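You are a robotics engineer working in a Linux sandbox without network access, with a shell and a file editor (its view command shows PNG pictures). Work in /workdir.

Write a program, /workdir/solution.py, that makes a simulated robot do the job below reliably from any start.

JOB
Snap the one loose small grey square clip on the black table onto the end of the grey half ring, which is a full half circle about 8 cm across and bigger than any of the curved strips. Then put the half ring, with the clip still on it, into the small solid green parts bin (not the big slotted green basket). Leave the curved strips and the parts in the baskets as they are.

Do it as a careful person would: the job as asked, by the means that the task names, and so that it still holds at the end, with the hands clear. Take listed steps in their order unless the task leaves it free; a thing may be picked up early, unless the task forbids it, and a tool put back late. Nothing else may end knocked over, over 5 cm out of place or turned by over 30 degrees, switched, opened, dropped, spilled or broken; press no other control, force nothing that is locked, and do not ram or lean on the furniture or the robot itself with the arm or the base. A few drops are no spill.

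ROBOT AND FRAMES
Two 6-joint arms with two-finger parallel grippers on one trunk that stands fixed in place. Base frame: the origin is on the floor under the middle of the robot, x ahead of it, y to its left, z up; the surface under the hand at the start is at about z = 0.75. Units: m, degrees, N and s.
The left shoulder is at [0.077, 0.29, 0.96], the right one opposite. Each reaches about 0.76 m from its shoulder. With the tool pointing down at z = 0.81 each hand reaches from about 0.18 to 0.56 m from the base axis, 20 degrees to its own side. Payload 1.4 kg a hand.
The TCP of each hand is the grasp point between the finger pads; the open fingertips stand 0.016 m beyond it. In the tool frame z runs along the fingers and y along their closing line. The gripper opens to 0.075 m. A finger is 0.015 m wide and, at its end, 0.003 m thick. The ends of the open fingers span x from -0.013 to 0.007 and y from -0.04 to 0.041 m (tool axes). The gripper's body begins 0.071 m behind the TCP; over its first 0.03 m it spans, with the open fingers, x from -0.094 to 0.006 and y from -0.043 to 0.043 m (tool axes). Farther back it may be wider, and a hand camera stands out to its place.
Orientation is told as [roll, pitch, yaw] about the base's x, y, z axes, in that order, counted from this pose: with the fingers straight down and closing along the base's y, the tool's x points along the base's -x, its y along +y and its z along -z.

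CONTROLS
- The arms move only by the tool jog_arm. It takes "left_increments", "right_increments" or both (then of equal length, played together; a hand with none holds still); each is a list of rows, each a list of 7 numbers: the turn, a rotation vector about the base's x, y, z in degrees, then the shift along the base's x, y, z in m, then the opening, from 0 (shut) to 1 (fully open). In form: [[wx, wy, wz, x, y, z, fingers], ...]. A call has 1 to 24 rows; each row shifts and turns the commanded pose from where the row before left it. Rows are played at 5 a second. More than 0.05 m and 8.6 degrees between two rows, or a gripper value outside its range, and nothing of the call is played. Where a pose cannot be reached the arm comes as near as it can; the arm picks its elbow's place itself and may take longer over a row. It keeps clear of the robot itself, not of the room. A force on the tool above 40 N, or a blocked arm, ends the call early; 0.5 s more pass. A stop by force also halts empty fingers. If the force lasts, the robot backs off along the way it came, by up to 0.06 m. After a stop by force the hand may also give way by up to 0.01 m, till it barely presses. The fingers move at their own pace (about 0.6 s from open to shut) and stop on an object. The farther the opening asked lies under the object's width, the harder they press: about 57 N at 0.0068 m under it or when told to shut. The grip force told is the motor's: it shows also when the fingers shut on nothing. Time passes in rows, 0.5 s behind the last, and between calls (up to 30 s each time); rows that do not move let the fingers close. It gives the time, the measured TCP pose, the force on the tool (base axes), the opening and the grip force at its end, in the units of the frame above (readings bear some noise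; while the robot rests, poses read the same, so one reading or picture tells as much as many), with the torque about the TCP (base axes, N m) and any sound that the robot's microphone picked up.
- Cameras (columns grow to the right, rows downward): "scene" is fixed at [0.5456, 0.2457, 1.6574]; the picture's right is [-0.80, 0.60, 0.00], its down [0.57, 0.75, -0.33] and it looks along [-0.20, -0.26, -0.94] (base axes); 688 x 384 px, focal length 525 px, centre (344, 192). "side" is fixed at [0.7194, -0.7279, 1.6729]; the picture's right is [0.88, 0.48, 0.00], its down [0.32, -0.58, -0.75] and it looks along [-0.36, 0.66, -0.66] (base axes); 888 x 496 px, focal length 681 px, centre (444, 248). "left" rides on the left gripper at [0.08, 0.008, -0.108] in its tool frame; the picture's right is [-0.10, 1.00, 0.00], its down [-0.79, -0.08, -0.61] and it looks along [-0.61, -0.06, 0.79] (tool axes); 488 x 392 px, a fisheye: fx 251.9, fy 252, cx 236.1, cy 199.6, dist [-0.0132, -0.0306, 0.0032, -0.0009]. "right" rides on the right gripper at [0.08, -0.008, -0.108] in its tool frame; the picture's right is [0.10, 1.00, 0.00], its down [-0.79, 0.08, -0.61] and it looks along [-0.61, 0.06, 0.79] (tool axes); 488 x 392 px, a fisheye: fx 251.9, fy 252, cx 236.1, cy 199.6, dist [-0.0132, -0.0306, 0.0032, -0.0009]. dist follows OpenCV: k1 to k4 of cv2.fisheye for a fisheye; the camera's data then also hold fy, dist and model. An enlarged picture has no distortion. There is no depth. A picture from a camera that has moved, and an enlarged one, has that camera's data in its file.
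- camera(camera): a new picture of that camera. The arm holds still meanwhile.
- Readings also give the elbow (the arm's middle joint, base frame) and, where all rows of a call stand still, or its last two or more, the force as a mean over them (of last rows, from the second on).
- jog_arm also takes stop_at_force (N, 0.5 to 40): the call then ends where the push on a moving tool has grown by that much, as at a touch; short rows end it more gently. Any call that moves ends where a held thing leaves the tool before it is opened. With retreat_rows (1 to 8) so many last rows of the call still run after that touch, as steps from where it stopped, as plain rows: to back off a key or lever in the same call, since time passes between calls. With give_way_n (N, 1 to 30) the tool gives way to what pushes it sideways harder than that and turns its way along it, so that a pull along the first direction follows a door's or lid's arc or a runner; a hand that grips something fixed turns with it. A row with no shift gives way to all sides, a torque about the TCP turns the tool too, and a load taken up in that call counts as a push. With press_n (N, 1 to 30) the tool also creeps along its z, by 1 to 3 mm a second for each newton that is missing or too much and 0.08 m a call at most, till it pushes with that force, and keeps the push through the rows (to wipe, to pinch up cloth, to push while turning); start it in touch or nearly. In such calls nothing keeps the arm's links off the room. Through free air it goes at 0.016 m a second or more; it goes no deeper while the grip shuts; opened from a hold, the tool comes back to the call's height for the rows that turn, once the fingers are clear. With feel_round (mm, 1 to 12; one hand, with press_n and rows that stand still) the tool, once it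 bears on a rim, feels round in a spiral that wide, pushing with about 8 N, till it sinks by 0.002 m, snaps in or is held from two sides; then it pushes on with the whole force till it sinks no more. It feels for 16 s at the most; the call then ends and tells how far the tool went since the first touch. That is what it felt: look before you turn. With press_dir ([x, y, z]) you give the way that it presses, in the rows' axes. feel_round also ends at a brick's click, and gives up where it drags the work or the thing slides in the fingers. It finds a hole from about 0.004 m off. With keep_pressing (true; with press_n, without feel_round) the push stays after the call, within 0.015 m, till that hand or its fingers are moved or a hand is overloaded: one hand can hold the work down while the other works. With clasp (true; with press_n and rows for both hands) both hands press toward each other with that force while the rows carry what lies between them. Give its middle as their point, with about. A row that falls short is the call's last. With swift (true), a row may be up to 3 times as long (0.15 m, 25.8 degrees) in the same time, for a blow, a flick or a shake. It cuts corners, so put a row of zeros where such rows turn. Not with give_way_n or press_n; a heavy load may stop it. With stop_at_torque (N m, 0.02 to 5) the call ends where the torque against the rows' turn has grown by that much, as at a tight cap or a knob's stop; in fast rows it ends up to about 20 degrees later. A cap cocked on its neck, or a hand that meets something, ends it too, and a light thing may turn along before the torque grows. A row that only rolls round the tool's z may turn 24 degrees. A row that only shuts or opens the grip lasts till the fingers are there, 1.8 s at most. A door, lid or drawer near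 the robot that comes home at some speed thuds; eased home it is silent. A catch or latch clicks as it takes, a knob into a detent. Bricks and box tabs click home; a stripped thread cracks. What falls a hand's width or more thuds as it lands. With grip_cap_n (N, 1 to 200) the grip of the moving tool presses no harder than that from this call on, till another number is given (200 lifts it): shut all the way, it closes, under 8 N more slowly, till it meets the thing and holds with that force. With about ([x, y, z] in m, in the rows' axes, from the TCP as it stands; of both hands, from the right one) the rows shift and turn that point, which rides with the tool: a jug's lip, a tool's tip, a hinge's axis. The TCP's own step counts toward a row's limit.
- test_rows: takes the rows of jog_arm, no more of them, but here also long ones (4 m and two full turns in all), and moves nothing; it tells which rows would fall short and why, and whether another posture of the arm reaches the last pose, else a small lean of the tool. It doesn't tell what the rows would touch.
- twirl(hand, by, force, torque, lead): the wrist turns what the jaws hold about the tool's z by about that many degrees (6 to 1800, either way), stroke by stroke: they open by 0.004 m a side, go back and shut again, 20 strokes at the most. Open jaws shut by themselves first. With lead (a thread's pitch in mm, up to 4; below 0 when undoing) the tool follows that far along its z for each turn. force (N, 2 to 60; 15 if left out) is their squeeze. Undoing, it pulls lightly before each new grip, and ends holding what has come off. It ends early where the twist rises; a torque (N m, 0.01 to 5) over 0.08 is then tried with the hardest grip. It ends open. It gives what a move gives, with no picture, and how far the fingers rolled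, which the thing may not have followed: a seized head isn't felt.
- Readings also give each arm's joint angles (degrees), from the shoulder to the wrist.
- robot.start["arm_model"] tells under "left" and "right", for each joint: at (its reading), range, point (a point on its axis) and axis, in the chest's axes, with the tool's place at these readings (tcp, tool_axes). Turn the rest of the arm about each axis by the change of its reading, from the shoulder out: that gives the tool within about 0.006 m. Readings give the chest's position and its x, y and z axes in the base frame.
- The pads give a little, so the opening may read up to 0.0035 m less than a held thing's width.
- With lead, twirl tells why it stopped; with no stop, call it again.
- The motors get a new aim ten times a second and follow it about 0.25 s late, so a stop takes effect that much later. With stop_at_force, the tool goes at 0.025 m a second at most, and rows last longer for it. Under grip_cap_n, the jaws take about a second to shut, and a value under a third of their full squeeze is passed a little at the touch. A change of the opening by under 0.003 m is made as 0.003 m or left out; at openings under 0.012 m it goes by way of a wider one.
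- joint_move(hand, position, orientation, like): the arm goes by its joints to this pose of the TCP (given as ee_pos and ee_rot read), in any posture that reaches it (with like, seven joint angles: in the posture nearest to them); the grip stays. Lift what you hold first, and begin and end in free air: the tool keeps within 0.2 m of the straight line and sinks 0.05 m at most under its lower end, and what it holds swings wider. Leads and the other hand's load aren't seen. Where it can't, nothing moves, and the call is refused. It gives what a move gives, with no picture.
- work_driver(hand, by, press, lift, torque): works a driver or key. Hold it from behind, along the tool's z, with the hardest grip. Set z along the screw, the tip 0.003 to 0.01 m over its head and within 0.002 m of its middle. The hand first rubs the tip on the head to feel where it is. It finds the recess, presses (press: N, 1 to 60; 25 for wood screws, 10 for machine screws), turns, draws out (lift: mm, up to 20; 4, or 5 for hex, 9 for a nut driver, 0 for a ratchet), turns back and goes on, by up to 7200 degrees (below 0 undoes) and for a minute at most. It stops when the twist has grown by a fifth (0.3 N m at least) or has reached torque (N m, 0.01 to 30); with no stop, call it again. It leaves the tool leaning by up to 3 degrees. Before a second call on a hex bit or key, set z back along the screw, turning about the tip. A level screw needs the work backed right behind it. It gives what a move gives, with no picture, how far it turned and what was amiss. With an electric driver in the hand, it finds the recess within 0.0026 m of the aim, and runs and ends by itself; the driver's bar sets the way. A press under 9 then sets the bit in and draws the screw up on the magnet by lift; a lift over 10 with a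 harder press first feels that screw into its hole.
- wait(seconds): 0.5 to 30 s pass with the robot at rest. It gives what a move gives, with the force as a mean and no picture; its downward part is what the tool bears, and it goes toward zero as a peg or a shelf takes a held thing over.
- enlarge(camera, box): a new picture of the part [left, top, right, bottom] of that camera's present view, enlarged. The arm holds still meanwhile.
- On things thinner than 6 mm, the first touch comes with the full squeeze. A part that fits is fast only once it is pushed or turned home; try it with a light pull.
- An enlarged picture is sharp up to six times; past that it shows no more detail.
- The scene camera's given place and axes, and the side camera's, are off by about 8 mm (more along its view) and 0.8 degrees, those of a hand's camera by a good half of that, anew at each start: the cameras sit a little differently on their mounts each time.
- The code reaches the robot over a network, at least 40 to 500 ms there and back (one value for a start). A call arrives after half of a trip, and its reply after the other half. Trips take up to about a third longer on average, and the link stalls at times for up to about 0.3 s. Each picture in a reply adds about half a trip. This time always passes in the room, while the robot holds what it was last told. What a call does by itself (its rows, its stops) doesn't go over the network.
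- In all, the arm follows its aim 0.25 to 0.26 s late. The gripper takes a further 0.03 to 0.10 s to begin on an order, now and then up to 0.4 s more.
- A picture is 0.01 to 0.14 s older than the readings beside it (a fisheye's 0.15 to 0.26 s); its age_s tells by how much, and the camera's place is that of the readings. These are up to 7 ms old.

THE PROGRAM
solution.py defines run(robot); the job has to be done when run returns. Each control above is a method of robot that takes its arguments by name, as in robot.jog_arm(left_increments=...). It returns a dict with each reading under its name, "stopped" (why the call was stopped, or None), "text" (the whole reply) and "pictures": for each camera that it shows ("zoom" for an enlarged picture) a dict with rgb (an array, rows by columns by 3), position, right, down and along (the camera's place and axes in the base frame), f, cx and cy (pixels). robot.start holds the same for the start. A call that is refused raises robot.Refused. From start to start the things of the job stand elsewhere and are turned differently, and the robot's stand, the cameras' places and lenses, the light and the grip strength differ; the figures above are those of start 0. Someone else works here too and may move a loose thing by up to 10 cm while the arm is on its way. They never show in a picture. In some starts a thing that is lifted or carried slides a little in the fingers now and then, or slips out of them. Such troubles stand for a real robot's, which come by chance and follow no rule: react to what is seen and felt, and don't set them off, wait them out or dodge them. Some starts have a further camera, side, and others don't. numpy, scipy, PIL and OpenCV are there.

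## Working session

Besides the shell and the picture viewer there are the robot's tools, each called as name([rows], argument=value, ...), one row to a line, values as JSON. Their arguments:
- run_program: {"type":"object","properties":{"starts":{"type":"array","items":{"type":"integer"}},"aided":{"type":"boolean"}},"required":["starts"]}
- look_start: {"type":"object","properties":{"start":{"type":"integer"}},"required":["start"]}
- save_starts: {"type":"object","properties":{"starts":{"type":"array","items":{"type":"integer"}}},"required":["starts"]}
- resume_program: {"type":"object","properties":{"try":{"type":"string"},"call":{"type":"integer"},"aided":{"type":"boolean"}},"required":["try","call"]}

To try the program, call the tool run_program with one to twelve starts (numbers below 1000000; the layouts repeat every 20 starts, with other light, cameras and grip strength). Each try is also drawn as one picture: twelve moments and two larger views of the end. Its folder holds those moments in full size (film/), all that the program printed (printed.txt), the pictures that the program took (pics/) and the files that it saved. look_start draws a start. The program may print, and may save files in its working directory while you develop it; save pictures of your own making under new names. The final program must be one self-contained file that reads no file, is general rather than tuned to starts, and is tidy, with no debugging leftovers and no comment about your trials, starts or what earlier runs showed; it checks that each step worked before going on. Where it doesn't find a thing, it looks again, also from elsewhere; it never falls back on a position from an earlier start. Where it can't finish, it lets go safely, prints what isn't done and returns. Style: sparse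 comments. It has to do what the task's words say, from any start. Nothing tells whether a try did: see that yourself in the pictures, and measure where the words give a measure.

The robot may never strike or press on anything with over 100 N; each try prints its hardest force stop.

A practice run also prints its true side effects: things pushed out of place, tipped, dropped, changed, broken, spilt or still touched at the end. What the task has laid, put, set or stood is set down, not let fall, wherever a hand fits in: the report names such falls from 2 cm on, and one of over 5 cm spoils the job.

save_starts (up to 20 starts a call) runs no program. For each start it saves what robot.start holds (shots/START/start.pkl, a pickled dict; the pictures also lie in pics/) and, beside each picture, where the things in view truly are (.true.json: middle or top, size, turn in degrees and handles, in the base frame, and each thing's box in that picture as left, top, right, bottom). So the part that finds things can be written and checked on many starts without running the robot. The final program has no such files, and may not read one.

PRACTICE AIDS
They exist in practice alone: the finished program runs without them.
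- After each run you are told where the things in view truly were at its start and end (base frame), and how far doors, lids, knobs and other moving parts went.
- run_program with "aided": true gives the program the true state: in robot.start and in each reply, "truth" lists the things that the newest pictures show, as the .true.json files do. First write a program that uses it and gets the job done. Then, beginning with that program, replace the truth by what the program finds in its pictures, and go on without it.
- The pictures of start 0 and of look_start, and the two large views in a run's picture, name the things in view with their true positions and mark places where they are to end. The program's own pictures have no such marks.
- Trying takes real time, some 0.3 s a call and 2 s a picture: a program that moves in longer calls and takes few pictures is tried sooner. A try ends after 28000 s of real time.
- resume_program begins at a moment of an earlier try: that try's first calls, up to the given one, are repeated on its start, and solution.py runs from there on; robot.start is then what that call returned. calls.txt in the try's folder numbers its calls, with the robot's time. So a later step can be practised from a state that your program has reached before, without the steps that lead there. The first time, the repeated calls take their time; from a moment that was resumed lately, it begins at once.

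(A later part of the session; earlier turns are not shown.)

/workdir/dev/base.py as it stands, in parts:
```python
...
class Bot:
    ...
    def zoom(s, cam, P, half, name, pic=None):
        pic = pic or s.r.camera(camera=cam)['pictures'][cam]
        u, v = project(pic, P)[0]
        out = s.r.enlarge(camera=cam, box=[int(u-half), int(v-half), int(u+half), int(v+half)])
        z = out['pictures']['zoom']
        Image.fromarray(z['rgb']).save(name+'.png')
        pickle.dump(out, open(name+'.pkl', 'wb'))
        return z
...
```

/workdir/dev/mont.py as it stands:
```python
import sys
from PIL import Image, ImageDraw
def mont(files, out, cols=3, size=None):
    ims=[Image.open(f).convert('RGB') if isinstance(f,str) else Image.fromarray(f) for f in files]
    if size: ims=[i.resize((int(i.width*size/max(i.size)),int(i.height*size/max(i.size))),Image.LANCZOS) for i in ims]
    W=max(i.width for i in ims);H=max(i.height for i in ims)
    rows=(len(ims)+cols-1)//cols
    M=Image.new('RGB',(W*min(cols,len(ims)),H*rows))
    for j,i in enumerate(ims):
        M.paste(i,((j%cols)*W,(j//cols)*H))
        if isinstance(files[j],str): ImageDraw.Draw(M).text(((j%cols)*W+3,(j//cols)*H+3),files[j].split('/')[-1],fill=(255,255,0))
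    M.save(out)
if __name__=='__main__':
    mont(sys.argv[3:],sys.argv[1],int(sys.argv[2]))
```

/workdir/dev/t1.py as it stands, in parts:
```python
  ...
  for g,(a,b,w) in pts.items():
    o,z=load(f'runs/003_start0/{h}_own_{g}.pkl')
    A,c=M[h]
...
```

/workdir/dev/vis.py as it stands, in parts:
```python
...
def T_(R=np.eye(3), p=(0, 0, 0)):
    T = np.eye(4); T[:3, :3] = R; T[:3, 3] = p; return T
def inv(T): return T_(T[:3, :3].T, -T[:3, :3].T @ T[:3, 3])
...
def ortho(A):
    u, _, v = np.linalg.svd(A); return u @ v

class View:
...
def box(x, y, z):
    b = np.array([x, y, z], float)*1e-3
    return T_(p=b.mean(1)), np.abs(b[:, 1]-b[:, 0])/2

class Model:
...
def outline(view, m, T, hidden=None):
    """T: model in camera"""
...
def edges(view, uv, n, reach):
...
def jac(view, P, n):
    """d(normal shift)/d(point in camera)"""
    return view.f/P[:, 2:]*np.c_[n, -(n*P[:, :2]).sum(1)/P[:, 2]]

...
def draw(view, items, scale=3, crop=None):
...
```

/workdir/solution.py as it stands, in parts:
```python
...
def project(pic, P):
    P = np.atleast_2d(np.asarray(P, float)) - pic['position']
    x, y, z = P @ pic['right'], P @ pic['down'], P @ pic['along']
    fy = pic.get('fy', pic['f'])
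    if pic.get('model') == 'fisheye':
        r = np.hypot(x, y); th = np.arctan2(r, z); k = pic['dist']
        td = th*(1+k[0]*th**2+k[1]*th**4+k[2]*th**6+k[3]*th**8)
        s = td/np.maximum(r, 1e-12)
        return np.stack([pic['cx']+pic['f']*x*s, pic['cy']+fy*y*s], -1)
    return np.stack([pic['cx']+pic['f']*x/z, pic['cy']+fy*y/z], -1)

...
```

View /tmp/a.png

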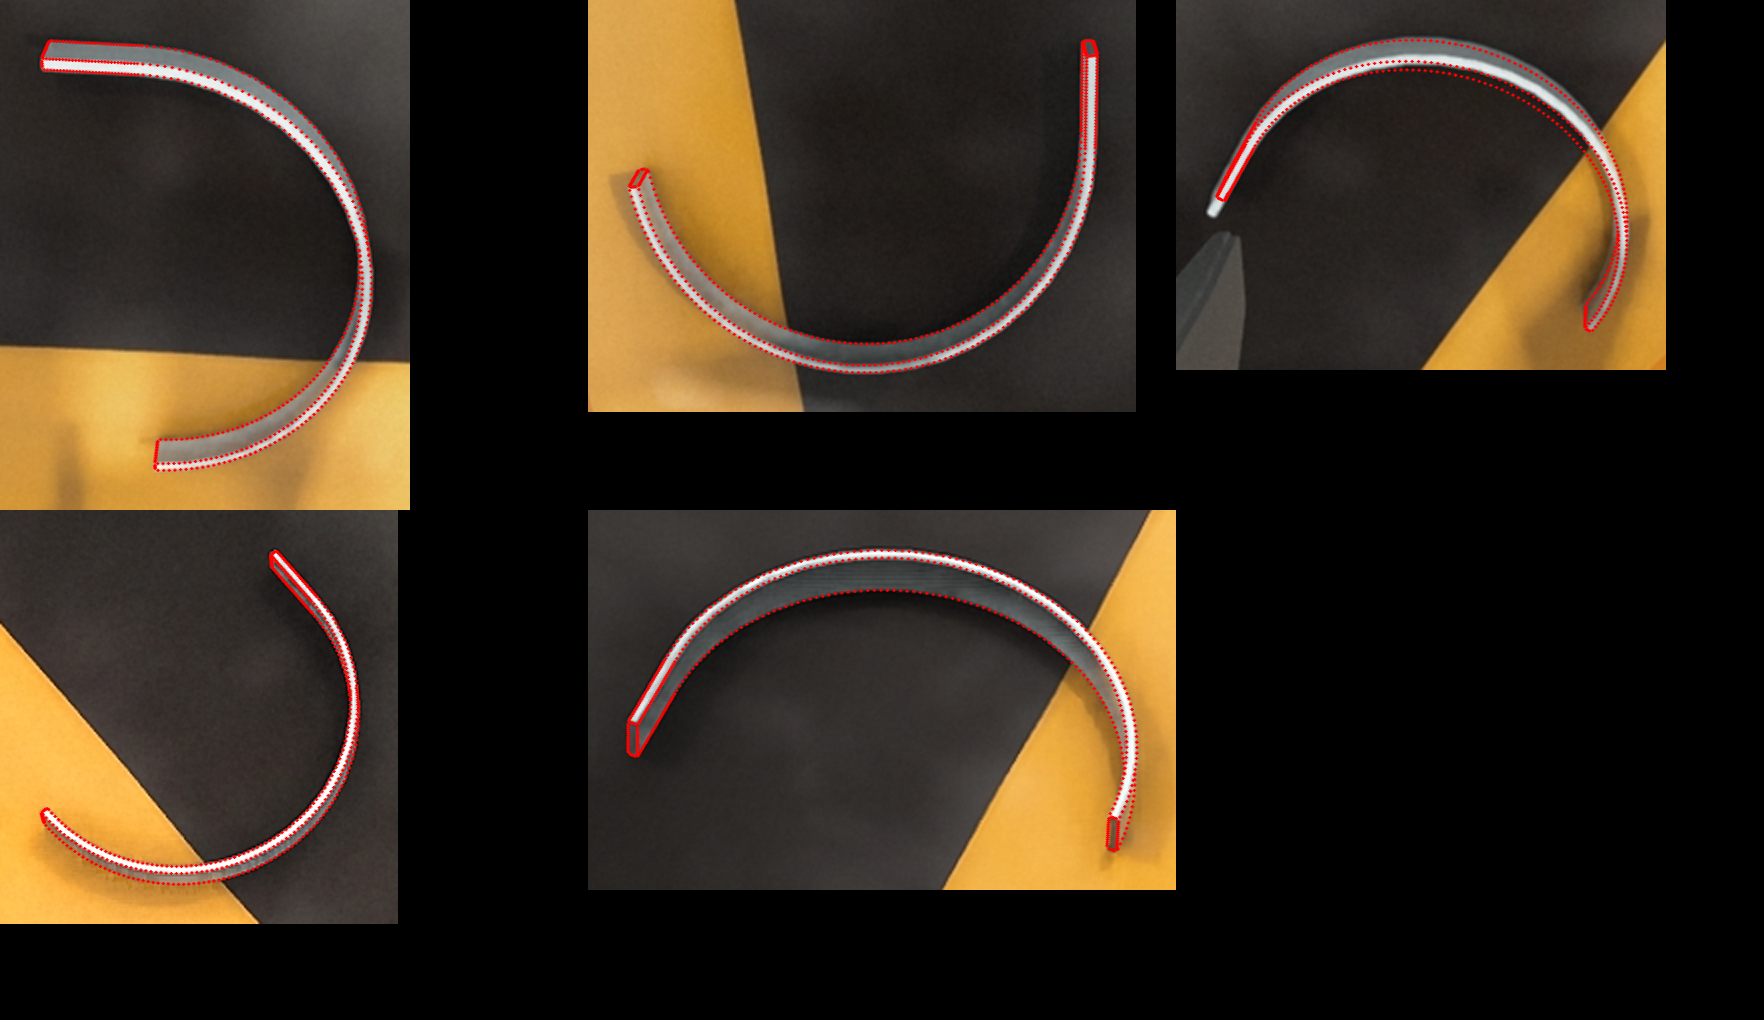

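```bash
cd /workdir; sed -i "s/^RING = .*/RING = dict(L=12.7, R=33.3, ang=180.0, w=3.45, t=0.71)/" dev/vis.py; cat > dev/t5.py <<'EOF'
import sys; sys.path.insert(0,'dev')
from vis import *
from base import rpy_to_R
import pickle
from mont import mont
np.set_printoptions(precision=4, suppress=True, linewidth=170)
def load(f): return View(pickle.load(open('runs/003_start0/'+f+'.pkl','rb'))['pictures']['zoom'])
def mount(h):
    s=1 if h=='left' else -1
    return T_(ortho(np.array([[-0.0975*s,0.9952,0],[-0.7873,-0.0771*s,-0.6117],[-0.6088,-0.0597*s,0.7911]]).T),[0.08,0.008*s,-0.108])
# vertices (x, y beyond the pad's face, z) in mm
par=dict(pad1x=6.5,pad2x=6.5,pad1y=0.,pad2y=0.,padw=1.0, t0=1.2,t0z=16.,t1=2.2,t1z=16., o0=3.2,o0z=13.5,o0x=6.,o1=9.,o1z=-10.,o1x=6.,o2=14.,o2z=-21.,o2x=6.)
def fingers(p,gap):
    segs=[((6.5,0,15),(p['pad1x'],p['pad1y'],3),16),((6.5,0.1,15),(6.5,p['padw'],15),3),((6.5,p['t0'],p['t0z']),(6.5,p['t1'],p['t1z']),3),
          ((p['o0x'],p['o0'],p['o0z']),(p['o1x'],p['o1'],p['o1z']),30),((p['o1x'],p['o1'],p['o1z']),(p['o2x'],p['o2'],p['o2z']),16)]
    P=[];D=[]
    for s in(1,-1):
        for a,b,n in segs:
            a=np.array(a)*1e-3*[1,s,1]+[0,s*gap/2,0];b=np.array(b)*1e-3*[1,s,1]+[0,s*gap/2,0]
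            t=(np.arange(n)[:,None]+.5)/n; P.append(a+t*(b-a)); D.append(np.tile((b-a)/np.linalg.norm(b-a),(n,1)))
    m=Model([box((0,.1),(0,.1),(500,501))]); m.P=np.vstack(P); m.D=np.vstack(D); return m
V=[(h,g,w,load(f'{h}_own_{g}')) for h in('left','right') for g,w in((0.4,0.0302),(0.19,0.0143),(1,0.075))]
delta={'left':np.array([-0.002,-0.0004,0.0012]),'right':np.array([0.0018,0.0037,-0.0008])}
keys=['pad1x','pad1y','t0z','t1z','o0','o0x','o1','o1z','o1x','o2','o2x']
for reach in (16,12,8,6,4,4,3,3,2,2,2,2):
    n=len(keys)+6; H=np.diag([1.]*len(keys)+[1e5]*6); b=np.zeros(n); sc=[]; ims=[]
    for h,g,gap,v in V:
        m=fingers(par,gap); T=inv(T_(p=delta[h])@mount(h))
        dP=[(fingers({**par,k:par[k]+1e-3},gap).P-m.P)/1e-3 for k in keys]
        i,P,uv,nn=outline(v,m,T); off,w=edges(v,uv,nn,reach); sc.append((w*np.exp(-off**2)).mean()); w=w/(1+(off/(0.3*reach))**2)
        gg=jac(v,P,nn)@T[:3,:3]; J=np.zeros((len(i),n))
        for k in range(len(keys)): J[:,k]=(gg*dP[k][i]).sum(1)
        o=len(keys)+3*(h=='right'); J[:,o:o+3]=-gg
        H+=J.T@(J*w[:,None]); b+=J.T@(w*off); ims.append(draw(v,[(m,T)],1,(0,100,488,488)))
    d=np.linalg.solve(H,b)
    for k,key in enumerate(keys): par[key]+=d[k]
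    delta['left']+=d[-6:-3]; delta['right']+=d[-3:]
print(np.round(sc,2),{k:round(float(x),2) for k,x in par.items()},delta)
mont(ims,'/tmp/a.png',3)
EOF
python3 dev/t5.py
```

```text
[0.67 0.66 0.67 0.47 0.65 0.8 ] {'pad1x': 6.22, 'pad2x': 6.5, 'pad1y': 0.05, 'pad2y': 0.0, 'padw': 1.0, 't0': 1.2, 't0z': 15.82, 't1': 2.2, 't1z': 15.86, 'o0': 3.47, 'o0z': 13.5, 'o0x': 5.93, 'o1': 7.71, 'o1z': -10.99, 'o1x': 6.18, 'o2': 11.39, 'o2z': -21.0, 'o2x': 6.67} {'left': array([-0.0021, -0.0016,  0.0011]), 'right': array([ 0.0015,  0.0035, -0.0006])}
```

View /tmp/a.png

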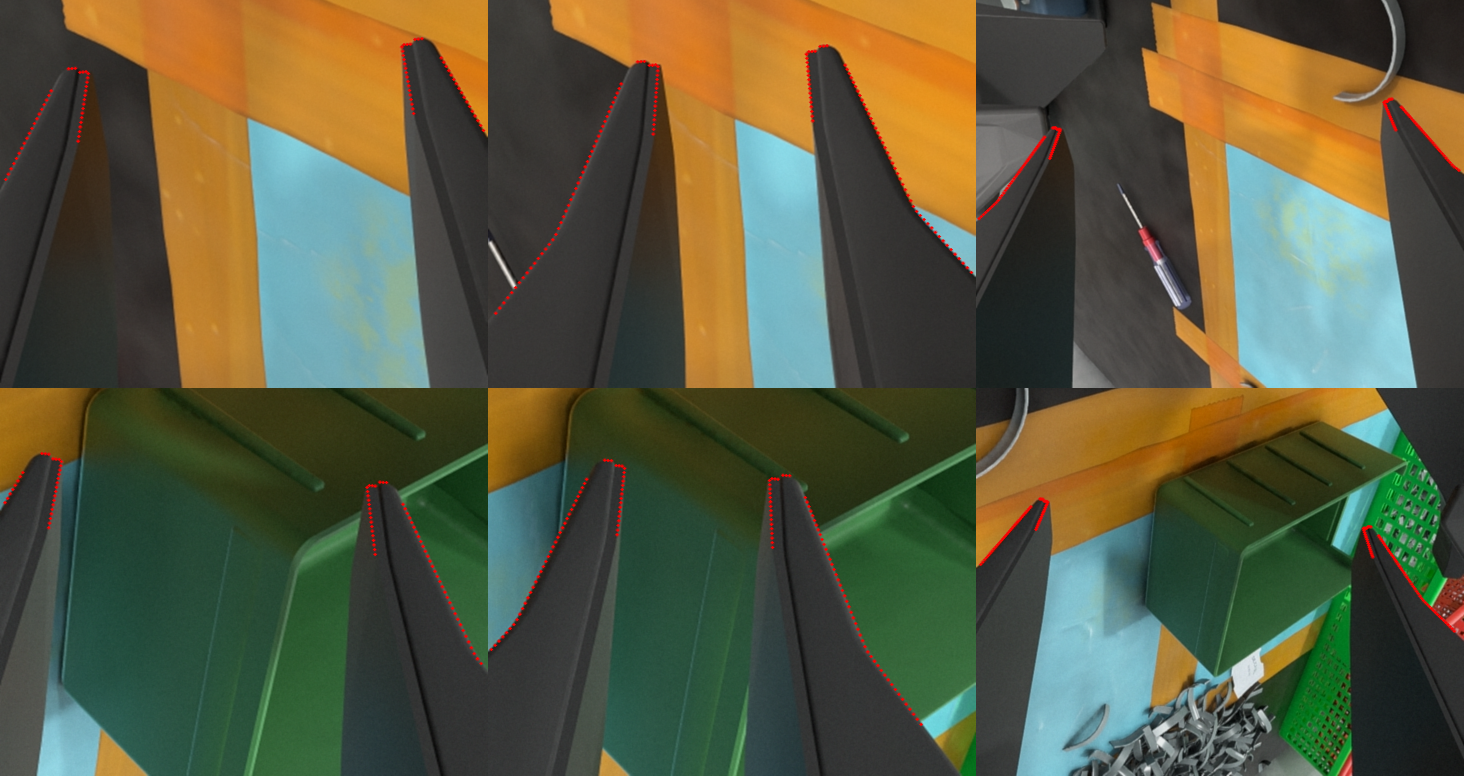

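```bash
cd /workdir; cat > dev/p1_geom.py <<'EOF'
"""Snap the grey clip onto the half ring and lay the two in the small green bin."""
import itertools

import cv2
import numpy as np
from scipy.spatial.transform import Rotation

MM = 1e-3
TABLE = 0.75
EX, EY, EZ = np.eye(3)
DOWN = np.diag([-1.0, 1.0, -1.0])
RNG = np.random.default_rng(0)


class Trouble(Exception):
    """A step did not work out."""


# ---------------------------------------------------------------- geometry

def rot(w):
    return cv2.Rodrigues(np.asarray(w, float))[0]


def turn(axis, degrees):
    return rot(np.asarray(axis) * np.radians(degrees))


def rotvec(R):
    return Rotation.from_matrix(R).as_rotvec()


def frame(R=np.eye(3), p=(0, 0, 0)):
    T = np.eye(4)
    T[:3, :3], T[:3, 3] = R, p
    return T


def shift(p):
    return frame(p=p)


def inv(T):
    return frame(T[:3, :3].T, -T[:3, :3].T @ T[:3, 3])


def apply(T, P):
    return np.asarray(P) @ T[:3, :3].T + T[:3, 3]


def step(d):
    return frame(rot(d[3:]), d[:3])


def gap(A, B):
    """Shift and turn from frame A to frame B, in A's axes."""
    D = inv(A) @ B
    return np.r_[D[:3, 3], rotvec(D[:3, :3])]


def axes(*columns):
    u, _, v = np.linalg.svd(np.stack(columns, 1).astype(float))
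    return u @ v


def norm(v):
    return float(np.linalg.norm(v))


# ---------------------------------------------------------------- shapes

class Shape:
    """Points P on a thing's edges, their directions D, and boxes that fill the thing."""

    def __init__(self, boxes, P=None, D=None):
        self.into = np.array([inv(T) for T, _ in boxes]).reshape(-1, 4, 4)
        self.half = np.array([h for _, h in boxes]).reshape(-1, 1, 3)
        self.P, self.D = P, D

    def local(self, P):
        return P @ self.into[:, :3, :3].transpose(0, 2, 1) + self.into[:, None, :3, 3]

    def contains(self, P):
        return (np.abs(self.local(P)) < self.half).all(2).any(0)

    def hides(self, P, eye):
        a = self.local(P)
        d = self.local(eye[None]) - a
        d[np.abs(d) < 1e-12] = 1e-12
        t1, t2 = (1e-5 - self.half - a) / d, (self.half - 1e-5 - a) / d
        near, far = np.minimum(t1, t2).max(2), np.maximum(t1, t2).min(2)
        return ((near < far) & (far > 1e-4)).any(0)


def box(*spans):
    b = np.array(spans) * MM
    return shift(b.mean(1)), np.abs(b[:, 1] - b[:, 0]) / 2


def along(a, b, n):
    a, b = np.asarray(a, float), np.asarray(b, float)
    t = (np.arange(n)[:, None] + 0.5) / n
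    return a + t * (b - a), np.tile((b - a) / norm(b - a), (n, 1))


def stacked(lines):
    return np.vstack([p for p, _ in lines]), np.vstack([d for _, d in lines])


def clip_shape():
    """x points out of the mouth, z toward the slatted plate; the other face is open at the mouth."""
    wide, plate, deep = (-4.5, 4.5), (0.91, 1.63), (-1.63, 1.63)
    boxes = [box((-2.19, 2.74), wide, (-1.63, -0.91)), box((-6.05, -5.28), wide, deep),
             box((-6.05, 6.05), (-1.2, 1.2), plate)]
    for s in (1, -1):
        boxes += [box((-6.8, 6.8), (s * 5.65, s * 7), (-2.17, 2.17)),
                  box((-6.21, 6.21), (s * 3.73, s * 4.5), deep),
                  box((-6.05, 6.05), (s * 2.08, s * 4.5), plate),
                  box((s * 4.78, s * 6.05), wide, plate)]
        boxes += [box((e * 5.27, e * 6.51), (s * 4.5, s * 7), deep) for e in (1, -1)]
    lines = []
    for (T, h), k, u, v in itertools.product(boxes, range(3), (1, -1), (1, -1)):
        ends = [T[:3, 3] + np.roll([e, u, v], k) * h for e in (-1, 1)]
        lines.append(along(*ends, max(1, int(2 * h[k] / 4e-4))))
    P, D = stacked(lines)
    shape = Shape(boxes)
    filled = sum(shape.contains(P + 3e-5 * (u * np.roll(D, 1, 1) + v * np.roll(D, 2, 1))).astype(int)
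                 for u in (1, -1) for v in (1, -1))
    _, first = np.unique(np.round(np.c_[P, D] / 2e-4), axis=0, return_index=True)
    keep = first[filled[first] % 2 == 1]
    shape.P, shape.D = P[keep], D[keep]
    return shape


STRAIGHT, RADIUS, HALF_WIDTH, HALF_THICK = 12.7 * MM, 33.3 * MM, 3.45 * MM, 0.71 * MM
LENGTH = STRAIGHT + np.pi * RADIUS


def ring_line(s):
    """Place, tangent and outward normal at s from the tip; x runs along the straight end, the arc bends to -z."""
    a = np.maximum(np.asarray(s) - STRAIGHT, 0) / RADIUS
    place = np.stack([np.minimum(s, STRAIGHT) + RADIUS * np.sin(a), 0 * a, RADIUS * (np.cos(a) - 1)], -1)
    return place, np.stack([np.cos(a), 0 * a, -np.sin(a)], -1), np.stack([np.sin(a), 0 * a, np.cos(a)], -1)


def ring_shape():
    knots = ring_line(np.r_[0, np.linspace(STRAIGHT, LENGTH, 21)])[0]
    boxes = []
    for a, b in zip(knots, knots[1:]):
        d = (b - a) / norm(b - a)
        boxes.append((frame(axes(d, EY, np.cross(d, EY)), (a + b) / 2),
                      np.array([norm(b - a) / 2, HALF_WIDTH, HALF_THICK - 1.2e-4])))
    C, D, N = ring_line(np.r_[np.linspace(4e-4, 0.025, 45), np.linspace(0.026, LENGTH - 5e-4, 80)])
    lines = [(C + u * HALF_WIDTH * EY + v * HALF_THICK * N, D) for u in (1, -1) for v in (1, -1)]
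    for end, u in itertools.product((0.0, LENGTH), (1, -1)):
        c, _, n = ring_line(end)
        w, t = HALF_WIDTH * EY, HALF_THICK * n
        lines += [along(c + u * t - 0.9 * w, c + u * t + 0.9 * w, 14), along(c + u * w - 0.7 * t, c + u * w + 0.7 * t, 4)]
    return Shape(boxes, *stacked(lines))


def finger_shape(opening):
    """The fingers' outline as their own hand's camera sees it, in the tool frame."""
    outline = [((6.5, 0, 15), (6.22, 0.05, 3), 16), ((6.5, 0.1, 15), (6.5, 1, 15), 4),
               ((6.5, 1.2, 15.8), (6.5, 2.2, 15.85), 4), ((5.93, 3.47, 13.5), (6.18, 7.71, -11), 30),
               ((6.18, 7.71, -11), (6.67, 11.39, -21), 16)]
    return Shape([], *stacked([along(*((np.array([a, b]) * MM + EY * opening / 2) * [1, s, 1]), n)
                               for a, b, n in outline for s in (1, -1)]))


def behind_fingers(P, eye, opening):
    """Which points a hand's fingers cover from the eye, all in that hand's tool frame."""
    d = eye - P
    d /= np.linalg.norm(d, axis=1, keepdims=True)
    x, y, z = np.moveaxis(P[:, None] + d[:, None] * np.geomspace(4e-4, 0.07, 22)[:, None], 2, 0)
    y = np.abs(y) - opening / 2
    thick = np.interp(-z, [-0.016, 0.011, 0.06], [0.0036, 0.0083, 0.028])
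    return ((z < 0.0164) & (x < 0.0075) & (x > -0.0075 - 0.7 * (0.016 - z)) & (y > -2e-4) & (y < thick)).any(1)


CLIP, RING = clip_shape(), ring_shape()


EOF
cat > dev/p2_fit.py <<'EOF'
# ---------------------------------------------------------------- fitting shapes to pictures

class View:
    """An undistorted picture and the camera's frame in whatever frame the fit is made."""

    def __init__(self, picture, T=None):
        self.rgb, self.f = picture['rgb'], picture['f']
        self.centre = np.array([picture['cx'], picture['cy']])
        self.T = camera_frame(picture) if T is None else T
        self.smooth = cv2.GaussianBlur(self.rgb.astype(np.float32), (0, 0), 0.8)
        self.maps = {}

    def pixels(self, P):
        return self.centre + self.f * P[..., :2] / P[..., 2:]

    def outline(self, shape, T, which):
        """Camera coordinates, pixels and edge normals of those of the points that lie in the picture."""
        T = inv(self.T) @ T
        P = apply(T, shape.P[which])
        uv = self.pixels(P)
        d = self.pixels(P + 1e-4 * shape.D[which] @ T[:3, :3].T) - uv
        size = np.linalg.norm(d, axis=1)
        ok = (size > 2.5e-5 * self.f / P[:, 2]) & (uv > 3).all(1) & (uv < np.array(self.rgb.shape[1::-1]) - 4).all(1)
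        return which[ok], P[ok], uv[ok], d[ok, ::-1] * [-1, 1] / size[ok, None]

    def seen(self, shape, T, covered=None):
        eye = self.T[:3, 3]
        which = np.flatnonzero(~shape.hides(shape.P, apply(inv(T), eye)))
        return which if covered is None else which[~covered(apply(T, shape.P[which]), eye)]

    def edges(self, uv, n, reach):
        """Offset along n to the likeliest edge within reach, and how clear that edge is."""
        if not len(uv):
            return np.zeros(0), np.zeros(0)
        k = np.arange(-reach - 1.5, reach + 1.6, 0.5)
        profile = 0
        for aside in (-1.2, 0, 1.2):
            q = (uv[:, None] + k[:, None] * n[:, None] + aside * n[:, None, ::-1] * [1, -1] - 0.5).astype(np.float32)
            profile = profile + cv2.remap(self.smooth, q, None, cv2.INTER_CUBIC, borderMode=cv2.BORDER_REPLICATE) / 3
        g = np.linalg.norm(profile[:, 2:] - profile[:, :-2], axis=2)
        k, a, b, c = k[2:-2], g[:, :-2], g[:, 1:-1], g[:, 2:]
        merit = np.where((b >= a) & (b > c), b / (b + 8), 0) * np.exp(-(k / reach) ** 2)
        best = np.arange(len(uv)), merit.argmax(1)
        a, b, c = a[best], b[best], c[best]
        offset = k[best[1]] + 0.5 * np.clip(0.5 * (a - c) / np.minimum(a - 2 * b + c, -1e-6), -0.5, 0.5)
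        return offset, np.where(merit[best] > 0, b ** 2 / (b ** 2 + 25), 0)

    def edge_maps(self, cell):
        """Edge strength in twelve directions, pooled over cells of that many pixels."""
        if cell not in self.maps:
            gx, gy = (cv2.Sobel(self.smooth, cv2.CV_32F, dx, 1 - dx) / 8 for dx in (1, 0))
            xx, xy, yy = (gx * gx).sum(2), (gx * gy).sum(2), (gy * gy).sum(2)
            whole, maps = xx + yy, []
            for a in np.arange(12) * np.pi / 12:
                c, s = np.float32(np.cos(a)), np.float32(np.sin(a))
                part = (c * c * xx + 2 * c * s * xy + s * s * yy) / (whole + 1e-3)
                strength = cv2.dilate(whole / (whole + 25) * part ** 4, np.ones((cell, cell)))
                maps.append(cv2.GaussianBlur(strength[cell // 2::cell, cell // 2::cell], (0, 0), 0.5))
            self.maps[cell] = np.array(maps)
        return self.maps[cell]

    def slide(self, shape, T, which, reach, cell):
        """Slide a pose across the view, up to reach metres, to where its outline matches best."""
        _, P, uv, n = self.outline(shape, T, which)
        if len(P) < 8:
            return 0.0, T
        depth = P[:, 2].mean()
        r = int(reach * self.f / depth / cell) + 1
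        maps = self.edge_maps(cell)
        bins = np.round(np.arctan2(n[:, 1], n[:, 0]) / np.pi * 12).astype(int) % 12
        total = np.zeros((2 * r + 1, 2 * r + 1), np.float32)
        for b, (u, v) in zip(bins, (uv // cell).astype(int)):
            u0, v0 = max(u - r, 0), max(v - r, 0)
            part = maps[b, v0:v + r + 1, u0:u + r + 1]
            total[v0 - v + r:v0 - v + r + part.shape[0], u0 - u + r:u0 - u + r + part.shape[1]] += part
        v, u = np.unravel_index(total.argmax(), total.shape)
        move = np.array([u - r, v - r, 0]) * cell * depth / self.f
        return total.max() / len(which), shift(self.T[:3, :3] @ move) @ T

    def measure(self, shape, T, which, reach):
        """Edge offsets, their weights, and the points and gradients (in the fit's frame) they belong to."""
        _, P, uv, n = self.outline(shape, T, which)
        g = self.f / P[:, 2:] * np.c_[n, -(n * P[:, :2]).sum(1) / P[:, 2]]
        return (*self.edges(uv, n, reach), apply(self.T, P), g @ self.T[:3, :3].T)


def camera_frame(picture):
    return frame(axes(picture['right'], picture['down'], picture['along']), picture['position'])


def jacobian(T, P, g):
    g = g @ T[:3, :3]
    return np.c_[g, np.cross(apply(inv(T), P), g)]


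def solve(J, offset, weight, reach, damping):
    d = np.zeros(J.shape[1])
    for _ in range(4):
        w = weight / (1 + ((offset - J @ d) / (0.25 * reach)) ** 2)
        d = np.linalg.solve(J.T @ (J * w[:, None]) + np.diag(damping), J.T @ (w * offset))
    return d, weight * np.exp(-(offset - J @ d) ** 2)


FREE, NO_TURN = [2e5] * 3 + [2e2] * 3, [2e5] * 3 + [1e12] * 3


def refine(view, shape, T, which, reaches, damping=FREE):
    for reach in reaches:
        offset, weight, P, g = view.measure(shape, T, which, reach)
        d, good = solve(jacobian(T, P, g), offset, weight, reach, damping)
        T = T @ step(d)
    return good.sum() / max(len(good), 0.6 * len(which), 1), T


def locate(view, shape, guesses, reach, degrees, depth, covered=None, tries=60, damping=FREE):
    """Best pose near the guesses, and the share of its outline that the picture confirms."""
    def jitter(T, scale):
        middle = apply(T, shape.P.mean(0))
        ray = middle - view.T[:3, 3]
        d = np.r_[ray / norm(ray) * RNG.uniform(-depth, depth), np.radians(RNG.uniform(-1, 1, 3) * degrees)]
        return shift(middle) @ step(d * scale) @ shift(-middle) @ T

    def best(found, n):
        return sorted(found, key=lambda item: -item[0])[:n]

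    results = []
    for guess in guesses:
        which = view.seen(shape, guess, covered)
        few = RNG.permutation(which)[:140]
        found = [view.slide(shape, jitter(guess, k > 0), few, reach, 4) for k in range(tries)]
        near = 8 * norm(guess[:3, 3] - view.T[:3, 3]) / view.f
        found = [view.slide(shape, jitter(T, 0.4 * (k > 0)), few, near, 2)
                 for _, T in best(found, 5) for k in range(max(1, tries // 6))]
        found = [refine(view, shape, T, which, (5, 4, 3, 2), damping) for _, T in best(found, 6)]
        results.append(best(found, 1)[0])
    final = []
    for _, T in best(results, 3):
        which = view.seen(shape, T, covered)
        score, T = refine(view, shape, T, which, (3, 2, 2), damping)
        for _ in range(min(8, tries // 4)):
            start = view.slide(shape, jitter(T, 0.3), RNG.permutation(which)[:140], near, 2)[1]
            score, T = best([(score, T), refine(view, shape, start, which, (6, 4, 3, 2, 2), damping)], 1)[0]
        final.append(refine(view, shape, T, view.seen(shape, T, covered), (2, 2), damping))
    dbg_fit(view, shape, best(final, 1)[0], covered, [round(s, 2) for s, _ in final])  # dbg
    return best(final, 1)[0]


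EOF
cat > dev/p3_arm.py <<'EOF'
# ---------------------------------------------------------------- the arms

JOINTS = [0, 1, 3, 4, 5, 6]
WIDEST = 0.075


class Cell:
    """The robot's calls and its latest readings."""

    def __init__(self, robot):
        self.robot, self.now = robot, dict(robot.start)
        self.lenses = dict(robot.start['pictures'])

    def call(self, name, **arguments):
        reply = getattr(self.robot, name)(**arguments)
        self.now.update(reply)
        dbg_call(name, arguments, reply)  # dbg
        return reply

    def zoom(self, camera, P, margin=0.0):
        """An enlarged picture that shows the points P, given in that camera's frame."""
        lens = self.lenses[camera]
        P = np.atleast_2d(P)
        flat = P[:, :2] / P[:, 2:]
        if lens.get('model') == 'fisheye':
            r = np.maximum(np.linalg.norm(P[:, :2], axis=1), 1e-9)
            angle = np.arctan2(r, P[:, 2])
            flat = P[:, :2] * (angle * np.polyval(np.r_[lens['dist'][::-1], 1], angle ** 2) / r)[:, None]
        uv = flat * lens['f'] + [lens['cx'], lens['cy']]
        size = np.array(lens['rgb'].shape[1::-1])
        half = np.ptp(uv, axis=0).max() / 2 + margin * lens['f'] / norm(P.mean(0))
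        half = min(max(half, (size.max() if lens.get('model') == 'fisheye' else size.min()) / 12), size.min() / 2)
        middle = np.clip((uv.min(0) + uv.max(0)) / 2, half, size - half)
        corners = np.r_[np.floor(middle - half + 1e-6), np.floor(middle + half)]
        return self.call('enlarge', camera=camera, box=[int(c) for c in corners])['pictures']['zoom']


class Arm:
    def __init__(self, cell, side):
        self.cell, self.side = cell, side
        model, chest = cell.robot.start['arm_model'][side], np.array(cell.now['chest position'])
        self.rest, self.limits = np.radians(model['at'])[JOINTS], np.radians(model['range'])[JOINTS]
        self.points, self.axes = np.array(model['point'])[JOINTS] + chest, np.array(model['axis'])[JOINTS]
        self.home = frame(axes(*model['tool_axes']), model['tcp'] + chest)
        self.mount = inv(self.pose) @ camera_frame(cell.lenses[side])
        self.grip = min(1.0, self.opening / WIDEST)
        self.holds = None

    def read(self, name):
        return self.cell.now[f'{self.side}_{name}']

    @property
    def pose(self):
        return frame(Rotation.from_euler('xyz', self.read('ee_rot'), degrees=True).as_matrix() @ DOWN,
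                     self.read('ee_pos'))

    @property
    def opening(self):
        return self.read('opening')

    @property
    def joints(self):
        return np.radians(self.read('joint angles'))[JOINTS]

    def forward(self, q):
        T, points, directions = np.eye(4), [], []
        for point, axis, angle in zip(self.points, self.axes, q - self.rest):
            points.append(apply(T, point))
            directions.append(T[:3, :3] @ axis)
            T = T @ frame(rot(axis * angle), point) @ shift(-point)
        T = T @ self.home
        return T, np.c_[np.cross(directions, T[:3, 3] - points), directions].T

    def inverse(self, T):
        """Joint angles for a tool pose and their least distance from a limit, in degrees (below 0: out of reach)."""
        weights = np.array([1, 1, 1, 0.2, 0.2, 0.2])
        for roll in (0, -100, 100):
            q = np.radians([25, 25, 100, 40, 90, roll])
            for _ in range(40):
                here, J = self.forward(q)
                e = np.r_[T[:3, 3] - here[:3, 3], rotvec(T[:3, :3] @ here[:3, :3].T)] * weights
                J = J * weights[:, None]
                d = np.linalg.solve(J.T @ J + 1e-5 * np.eye(6), J.T @ e)
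                q = q + d * min(1, 0.4 / max(np.abs(d).max(), 1e-9))
                if norm(e) < 1e-5:
                    q = (q + np.pi) % (2 * np.pi) - np.pi
                    margin = np.degrees(min((q - self.limits[:, 0]).min(), (self.limits[:, 1] - q).min()))
                    if margin > -60:
                        return q, margin
                    break
        return q, -180.0

    def play(self, moves, **options):
        """Play rows of (shift, turn in radians), both in base axes."""
        rows = [[*map(float, np.degrees(m[3:])), *map(float, m[:3]), float(self.grip)] for m in moves]
        for i in range(0, len(rows), 24):
            reply = self.cell.call('jog_arm', **{f'{self.side}_increments': rows[i:i + 24]}, **options)
            if reply['stopped']:
                return reply['stopped']
        return None

    def jog(self, p=(0, 0, 0), w=(0, 0, 0), pace=0.02, rest=0):
        n = int(max(norm(p) / pace, np.degrees(norm(w)) / 6)) + 1
        return self.play([np.r_[p, w] / n] * n + [np.zeros(6)] * rest)

    def miss(self, T):
        here = self.pose
        return T[:3, 3] - here[:3, 3], rotvec(T[:3, :3] @ here[:3, :3].T)

    def move(self, T, pace=0.02):
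        """Go straight to a pose; a large turn takes the way round that the joints allow."""
        p, w = self.miss(T)
        if norm(w) < 0.5:
            return self.jog(p, w, pace)
        q0, q1 = self.joints, self.inverse(T)[0]
        n = int(max(norm(p) / pace, np.degrees(np.abs(q1 - q0).sum()) / 7)) + 1
        way = [self.forward(q0 + (q1 - q0) * k / n)[0][:3, :3] for k in range(n + 1)]
        way[0], way[-1] = self.pose[:3, :3], T[:3, :3]
        return self.play([np.r_[p / n, rotvec(b @ a.T)] for a, b in zip(way, way[1:])])

    def settle(self, T, within=1.2 * MM, times=4):
        for _ in range(times):
            p, w = self.miss(T)
            if norm(p) < within and np.degrees(norm(w)) < 0.8:
                break
            self.move(T)

    def set_grip(self, opening):
        self.grip = min(1.0, opening / WIDEST)
        self.jog(rest=4)

    def look(self, P, margin=0.0):
        """An enlarged view of points given in the tool frame; fits in it are in the tool frame too."""
        return View(self.cell.zoom(self.side, apply(inv(self.mount), P), margin), self.mount)

    def covers(self, P, eye):
        return behind_fingers(P, eye, self.opening)

    def calibrate(self):
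        """Find where the camera really sits from the fingers' outline."""
        self.set_grip(0.03)
        fingers = finger_shape(self.opening)
        view = self.look(fingers.P, 0.008)
        score, T = locate(view, fingers, [np.eye(4)], 0.012, 0, 0.012, tries=18, damping=NO_TURN)
        if score > 0.4:
            self.mount = inv(T) @ self.mount
        dbg('calibrate', self.side, score, T[:3, 3] / MM)  # dbg
        return score


EOF
cat > dev/dbg.py <<'EOF'
import pickle, time, os, sys
from PIL import Image
np.set_printoptions(precision=2, suppress=True, linewidth=200)
DBG = {'n': 0, 'calls': 0, 'clock': 0, 'save': True}
def dbg(*a):
    print('[%d %.0f]' % (DBG['calls'], DBG['clock']), *[round(float(x), 3) if isinstance(x, (float, np.floating)) else x for x in a])
def dbg_call(name, arguments, reply):
    DBG['calls'] += 1; DBG['clock'] = reply.get('clock', DBG['clock'])
    if reply.get('stopped'): dbg('STOPPED', name, reply['stopped'])
    known = ('left_', 'right_', 'chest', 'clock', 'left joints', 'right joints')
    if name != 'enlarge':
        for line in reply['text'].split('\n'):
            if line and not line.startswith(known) and not line.startswith('picture'): dbg('TEXT', line[:300])
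def dbg_draw(view, items, scale=2):
    im = cv2.resize(view.rgb, None, fx=scale, fy=scale, interpolation=cv2.INTER_CUBIC)
    for (shape, T, which), col in zip(items, [(255, 0, 0), (0, 255, 0), (0, 100, 255)]):
        for u, v in view.outline(shape, T, which)[2]:
            cv2.circle(im, (int((u*scale-.5)*16), int((v*scale-.5)*16)), 14, col, -1, cv2.LINE_AA, 4)
    return im
def dbg_save(im, tag):
    DBG['n'] += 1; DBG['last'] = im
    if DBG['save']: Image.fromarray(im).save('f%03d_c%03d_%s.jpg' % (DBG['n'], DBG['calls'], tag), quality=88)
def dbg_fit(view, shape, best, covered, scores):
    tag = 'clip' if shape is CLIP else 'ring' if shape is RING else 'other'
    im = dbg_draw(view, [(shape, best[1], view.seen(shape, best[1], covered))])
    cv2.putText(im, str([float(s) for s in scores]), (5, 50), 0, 0.8, (255, 255, 0), 2)
    dbg_save(im, tag)
def dbg_pose(T):
    return '%s mm %s deg' % (T[:3, 3]/MM, np.degrees(rotvec(T[:3, :3])))
def dbg_gap(A, B):
    d = gap(A, B); return '%s mm %s deg' % (d[:3]/MM, np.degrees(d[3:]))


EOF
cat > dev/e1.py <<'EOF'
def ring_grasp(degrees):
    c, t, n = ring_line(STRAIGHT + RADIUS * np.radians(degrees))
    return inv(frame(axes(t, -n, EY), c - EY * (0.016 - HALF_WIDTH)))

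CLIP_GRASP = frame(np.diag([1., -1, -1]), [0.0015, 0, 0.016 - 0.00217])

def pick(arm, shape, where, grasp, opening, ways):
    arm.grip = opening / WIDEST
    hover = shift(EZ * 0.04) @ where @ inv(grasp)
    arm.move(shift(EZ * 0.05) @ hover); arm.move(hover)
    view = arm.look(apply(inv(arm.pose) @ where, shape.P), 0.02)
    t = time.time()
    score, T = locate(view, shape, [inv(arm.pose) @ where @ w for w in ways], 0.02, 7, 0.01, arm.covers)
    where = arm.pose @ T
    dbg('hover', score, dbg_pose(where), time.time() - t)
    for height in (0.02, 0.011):
        arm.settle(shift(EZ * height) @ where @ inv(grasp))
        view = arm.look(apply(inv(arm.pose) @ where, shape.P), 0.005)
        score, T = locate(view, shape, [inv(arm.pose) @ where], 0.005, 2, 0.003, arm.covers, 18)
        where = arm.pose @ T
        dbg('near', score, dbg_pose(where), dbg_gap(grasp, T))
    goal = where @ inv(grasp)
    for h in (0.006, 0.003, 0.0, -0.002, -0.002):
        arm.move(shift(EZ * h) @ goal, 0.004)
        dbg('down', dbg_gap(goal, arm.pose), arm.read('contact_force'))
    view = arm.look(apply(inv(arm.pose) @ where, shape.P), 0.005)
    score, T = locate(view, shape, [inv(arm.pose) @ where], 0.005, 2, 0.003, arm.covers, 18)
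    dbg('at', score, dbg_gap(grasp, T))
    arm.set_grip(0)
    dbg('grip', arm.opening, arm.read('finger_force'), arm.read('contact_force'))
    arm.jog(EZ * 0.04, pace=0.01)
    view = arm.look(apply(grasp, shape.P), 0.005)
    score, T = locate(view, shape, [grasp], 0.005, 5, 0.003, arm.covers, 30)
    dbg('held', score, dbg_gap(grasp, T), arm.opening)
    return T

def run(robot):
    cell = Cell(robot)
    cell.call('wait', seconds=0.5)
    L, R = Arm(cell, 'left'), Arm(cell, 'right')
    for a in (L, R): a.calibrate()
    things = {t['name']: t for t in robot.start['truth']}
    clip = frame(turn(EZ, 180), things['grey clip']['centre'])
    ring = frame(turn(EZ, 92.7) @ np.diag([1., -1, -1]), np.array(things['half ring']['centre']) + [-0.031, -0.026, 0])
    R.move(frame(DOWN, [0.3, -0.2, 0.95]))
    B = pick(L, RING, ring, ring_grasp(50), 0.02, [np.eye(4)])
    L.move(frame(turn(EX, -35) @ DOWN @ turn(EZ, 50), [0.29, 0.07, 0.87]))
    A = pick(R, CLIP, clip, CLIP_GRASP, 0.03, [np.eye(4)])
    mate = frame(turn(EX, 55) @ DOWN, [0.34, -0.04, 0.83]) @ CLIP_GRASP
    R.move(mate @ inv(A)); R.settle(mate @ inv(A))
    goal = mate @ shift([0.03, 0, -0.008]) @ inv(B)
    L.move(goal); L.settle(goal)
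    print(cell.now['text'], L.joints, R.joints)
    pickle.dump(dict(A=A, B=B, ml=L.mount, mr=R.mount), open('state.pkl', 'wb'))
    print(repr(dict(A=A.tolist(), B=B.tolist(), ml=L.mount.tolist(), mr=R.mount.tolist())))
    v = L.look(apply(inv(L.pose) @ mate, CLIP.P), 0.025); dbg_save(dbg_draw(v, [(RING, B, v.seen(RING, B, L.covers)), (CLIP, inv(L.pose) @ R.pose @ A, v.seen(CLIP, inv(L.pose) @ R.pose @ A, L.covers))]), 'L')
    v = R.look(apply(A, CLIP.P), 0.035); dbg_save(dbg_draw(v, [(CLIP, A, v.seen(CLIP, A, R.covers))]), 'R')
EOF
cat dev/p1_geom.py dev/dbg.py dev/p2_fit.py dev/p3_arm.py dev/e1.py > solution.py; python3 -c "
import solution as s; print(len(s.CLIP.P), len(s.RING.P), s.ring_grasp(50))"
```

```text
1149 572 [[ 0.64  0.   -0.77 -0.03]
 [-0.77  0.   -0.64  0.02]
 [ 0.    1.    0.    0.01]
 [ 0.    0.    0.    1.  ]]
```

run_program(starts=[0], aided=true)

```text
start 0: the program ran to its end; ended at 91 s after 70 calls; force stops 0; side effects: clip is still touched; picture: runs/006_start0/film.png
truly, at the start (base frame, m): half ring middle [0.402, -0.025, 0.754], turned -103.0 degrees; green spare bin middle [0.527, 0.166, 0.787], turned -178.0 degrees; grey clip middle [0.377, -0.17, 0.752], turned -90.0 degrees; counter key middle [0.429, -0.29, 0.808], slid to -0.0 (shut 0.0, open 0.006); tally counter middle [0.425, -0.29, 0.773], turned -90.0 degrees; reset knob middle [0.427, -0.319, 0.78], turned to -0.0 degrees (shut 0.0, open 360.0)
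truly, at the end (base frame, m): half ring middle [0.402, -0.025, 0.754], turned -103.0 degrees; green spare bin middle [0.527, 0.166, 0.787], turned -178.0 degrees; grey clip middle [0.337, -0.022, 0.824], turned -82.0 degrees; counter key middle [0.429, -0.29, 0.808], slid to -0.0 (shut 0.0, open 0.006); tally counter middle [0.425, -0.29, 0.773], turned -90.0 degrees; reset knob middle [0.427, -0.319, 0.78], turned to -0.0 degrees (shut 0.0, open 360.0); curved strip middle [0.682, 0.041, 0.751], turned -147.0 degrees; small screwdriver middle [0.666, -0.235, 0.757], turned -140.0 degrees; curved strip middle [0.744, 0.004, 0.76], turned 150.0 degrees; short curved strip middle [0.748, -0.028, 0.751], turned 18.0 degrees; short curved strip middle [0.729, 0.083, 0.754], turned 159.0 degrees; long curved strip middle [0.737, 0.059, 0.767], turned 125.0 degrees; short curved strip middle [0.745, 0.025, 0.756], turned -32.0 degrees; short curved strip middle [0.743, 0.043, 0.756], turned -37.0 degrees; short curved strip middle [0.722, 0.118, 0.756], turned 145.0 degrees; short curved strip middle [0.754, 0.013, 0.761], turned -109.0 degrees
truly, parts that move: counter key slides from 0 (shut) to 6 (open) mm: -0 at the start, -0 to -0 on the way, -0 at the end; reset knob turns from 0 (shut) to 360 (open) degrees: -0 at the start, -0 to -0 on the way, -0 at the end; parts scale tare button slides from 0 (shut) to 2 (open) mm: -0 at the start, -0 to -0 on the way, -0 at the end

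[57 75] down [ 0.52  0.83 -4.05] mm [-0.2   0.12  0.01] deg [2.8, -0.1, -0.2]
[58 76] down [-2.34  0.32 -1.07] mm [-0.42 -0.38  0.21] deg [2.1, 1.4, 0.8]
[59 77] down [-0.55 -0.11  1.39] mm [ 0.   -0.18 -0.09] deg [0.0, 1.3, 1.6]
[60 78] down [ 0.02 -0.22  2.94] mm [0.2  0.02 0.01] deg [1.6, 0.3, 0.6]
[61 78] at 0.873 [-0.86 -1.33  2.31] mm [-0.19  0.03  0.18] deg
[62 80] grip 0.013 56.9 [0.2, -0.6, 1.8]
[64 82] held 0.686 [-1.02  0.17  2.16] mm [-0.02 -0.3  -0.46] deg 0.013
clock: 90.6
left_ee_pos: [0.2798, -0.0051, 0.8247]
left_ee_rot: [-23.8, -23.0, -45.5]
left_contact_force: [-1.7, 2.1, 0.8]
left_ft_torque: [0.02, 0.07, -0.04]
left_opening: 0.0
left_finger_force: 41.5
left_joint angles: [43.9, 23.1, 0.0, 117.8, 16.8, 65.6, -1.6]
left_elbow: [0.1493, 0.2139, 1.2029]
right_ee_pos: [0.3388, -0.0378, 0.8282]
right_ee_rot: [55.0, -0.4, -0.1]
right_contact_force: [-0.2, -0.7, 1.3]
right_ft_torque: [-0.07, 0.01, -0.04]
right_opening: 0.0134
right_finger_force: 56.9
right_joint angles: [21.4, 30.6, 0.0, 124.9, -3.4, 40.5, 34.4]
right_elbow: [0.2039, -0.2441, 1.1871]
left joints allow a turn about the tool's z of: [120.0, -120.0]
chest position: [-0.0002, -0.0, 0.9598]
chest axes: [[1.0, 0.0, 0.0], [0.0, 1.0, 0.0], [0.0, 0.0, 1.0]] [ 0.77  0.4   2.06  0.29  1.14 -0.03] [ 0.37  0.53  2.18 -0.06  0.71  0.6 ]
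{'A': [[0.9999548063016336, 0.007983788026448052, -0.005161829424813012, 0.0004785337744353122], [0.007982434750763004, -0.999968099893873, -0.0002827190958930262, -0.0001707219903635141], [-0.005163921931239187, 0.00024150235219327836, -0.999986637704175, 0.011665808737532975], [0.0, 0.0, 0.0, 1.0]], 'B': [[0.6413082635412465, -0.0592764136255366, -0.7649902077160241, -0.027461216479356024], [-0.7664199118369475, -0.0022031800806810997, -0.6423360995128471, 0.015410928555370833], [0.03638996913378126, 0.9982391761422847, -0.0468435412967045, 0.01463653993970775], [0.0, 0.0, 0.0, 1.0]], 'ml': [[-0.09817389229140991, -0.7871943538758464, -0.6088406491836297, 0.07804758680577097], [0.9951692347084257, -0.07783221097412563, -0.05983595260982239, 0.006433094036628586], [-0.0002848898036489209, -0.611773811274125, 0.791032693810396, -0.10703355721039141], [0.0, 0.0, 0.0, 1.0]], 'mr': [[0.09631636687516418, -0.787788617323275, -0.6083685165159778, 0.08131909968565922], [0.9953501036248883, 0.07693912786689427, 0.05795292759651191, -0.004256669621350512], [0.0011526863813237735, -0.6111214813921735, 0.7915359791539122, -0.10858708885611366], [0.0, 0.0, 0.0, 1.0]]}
```

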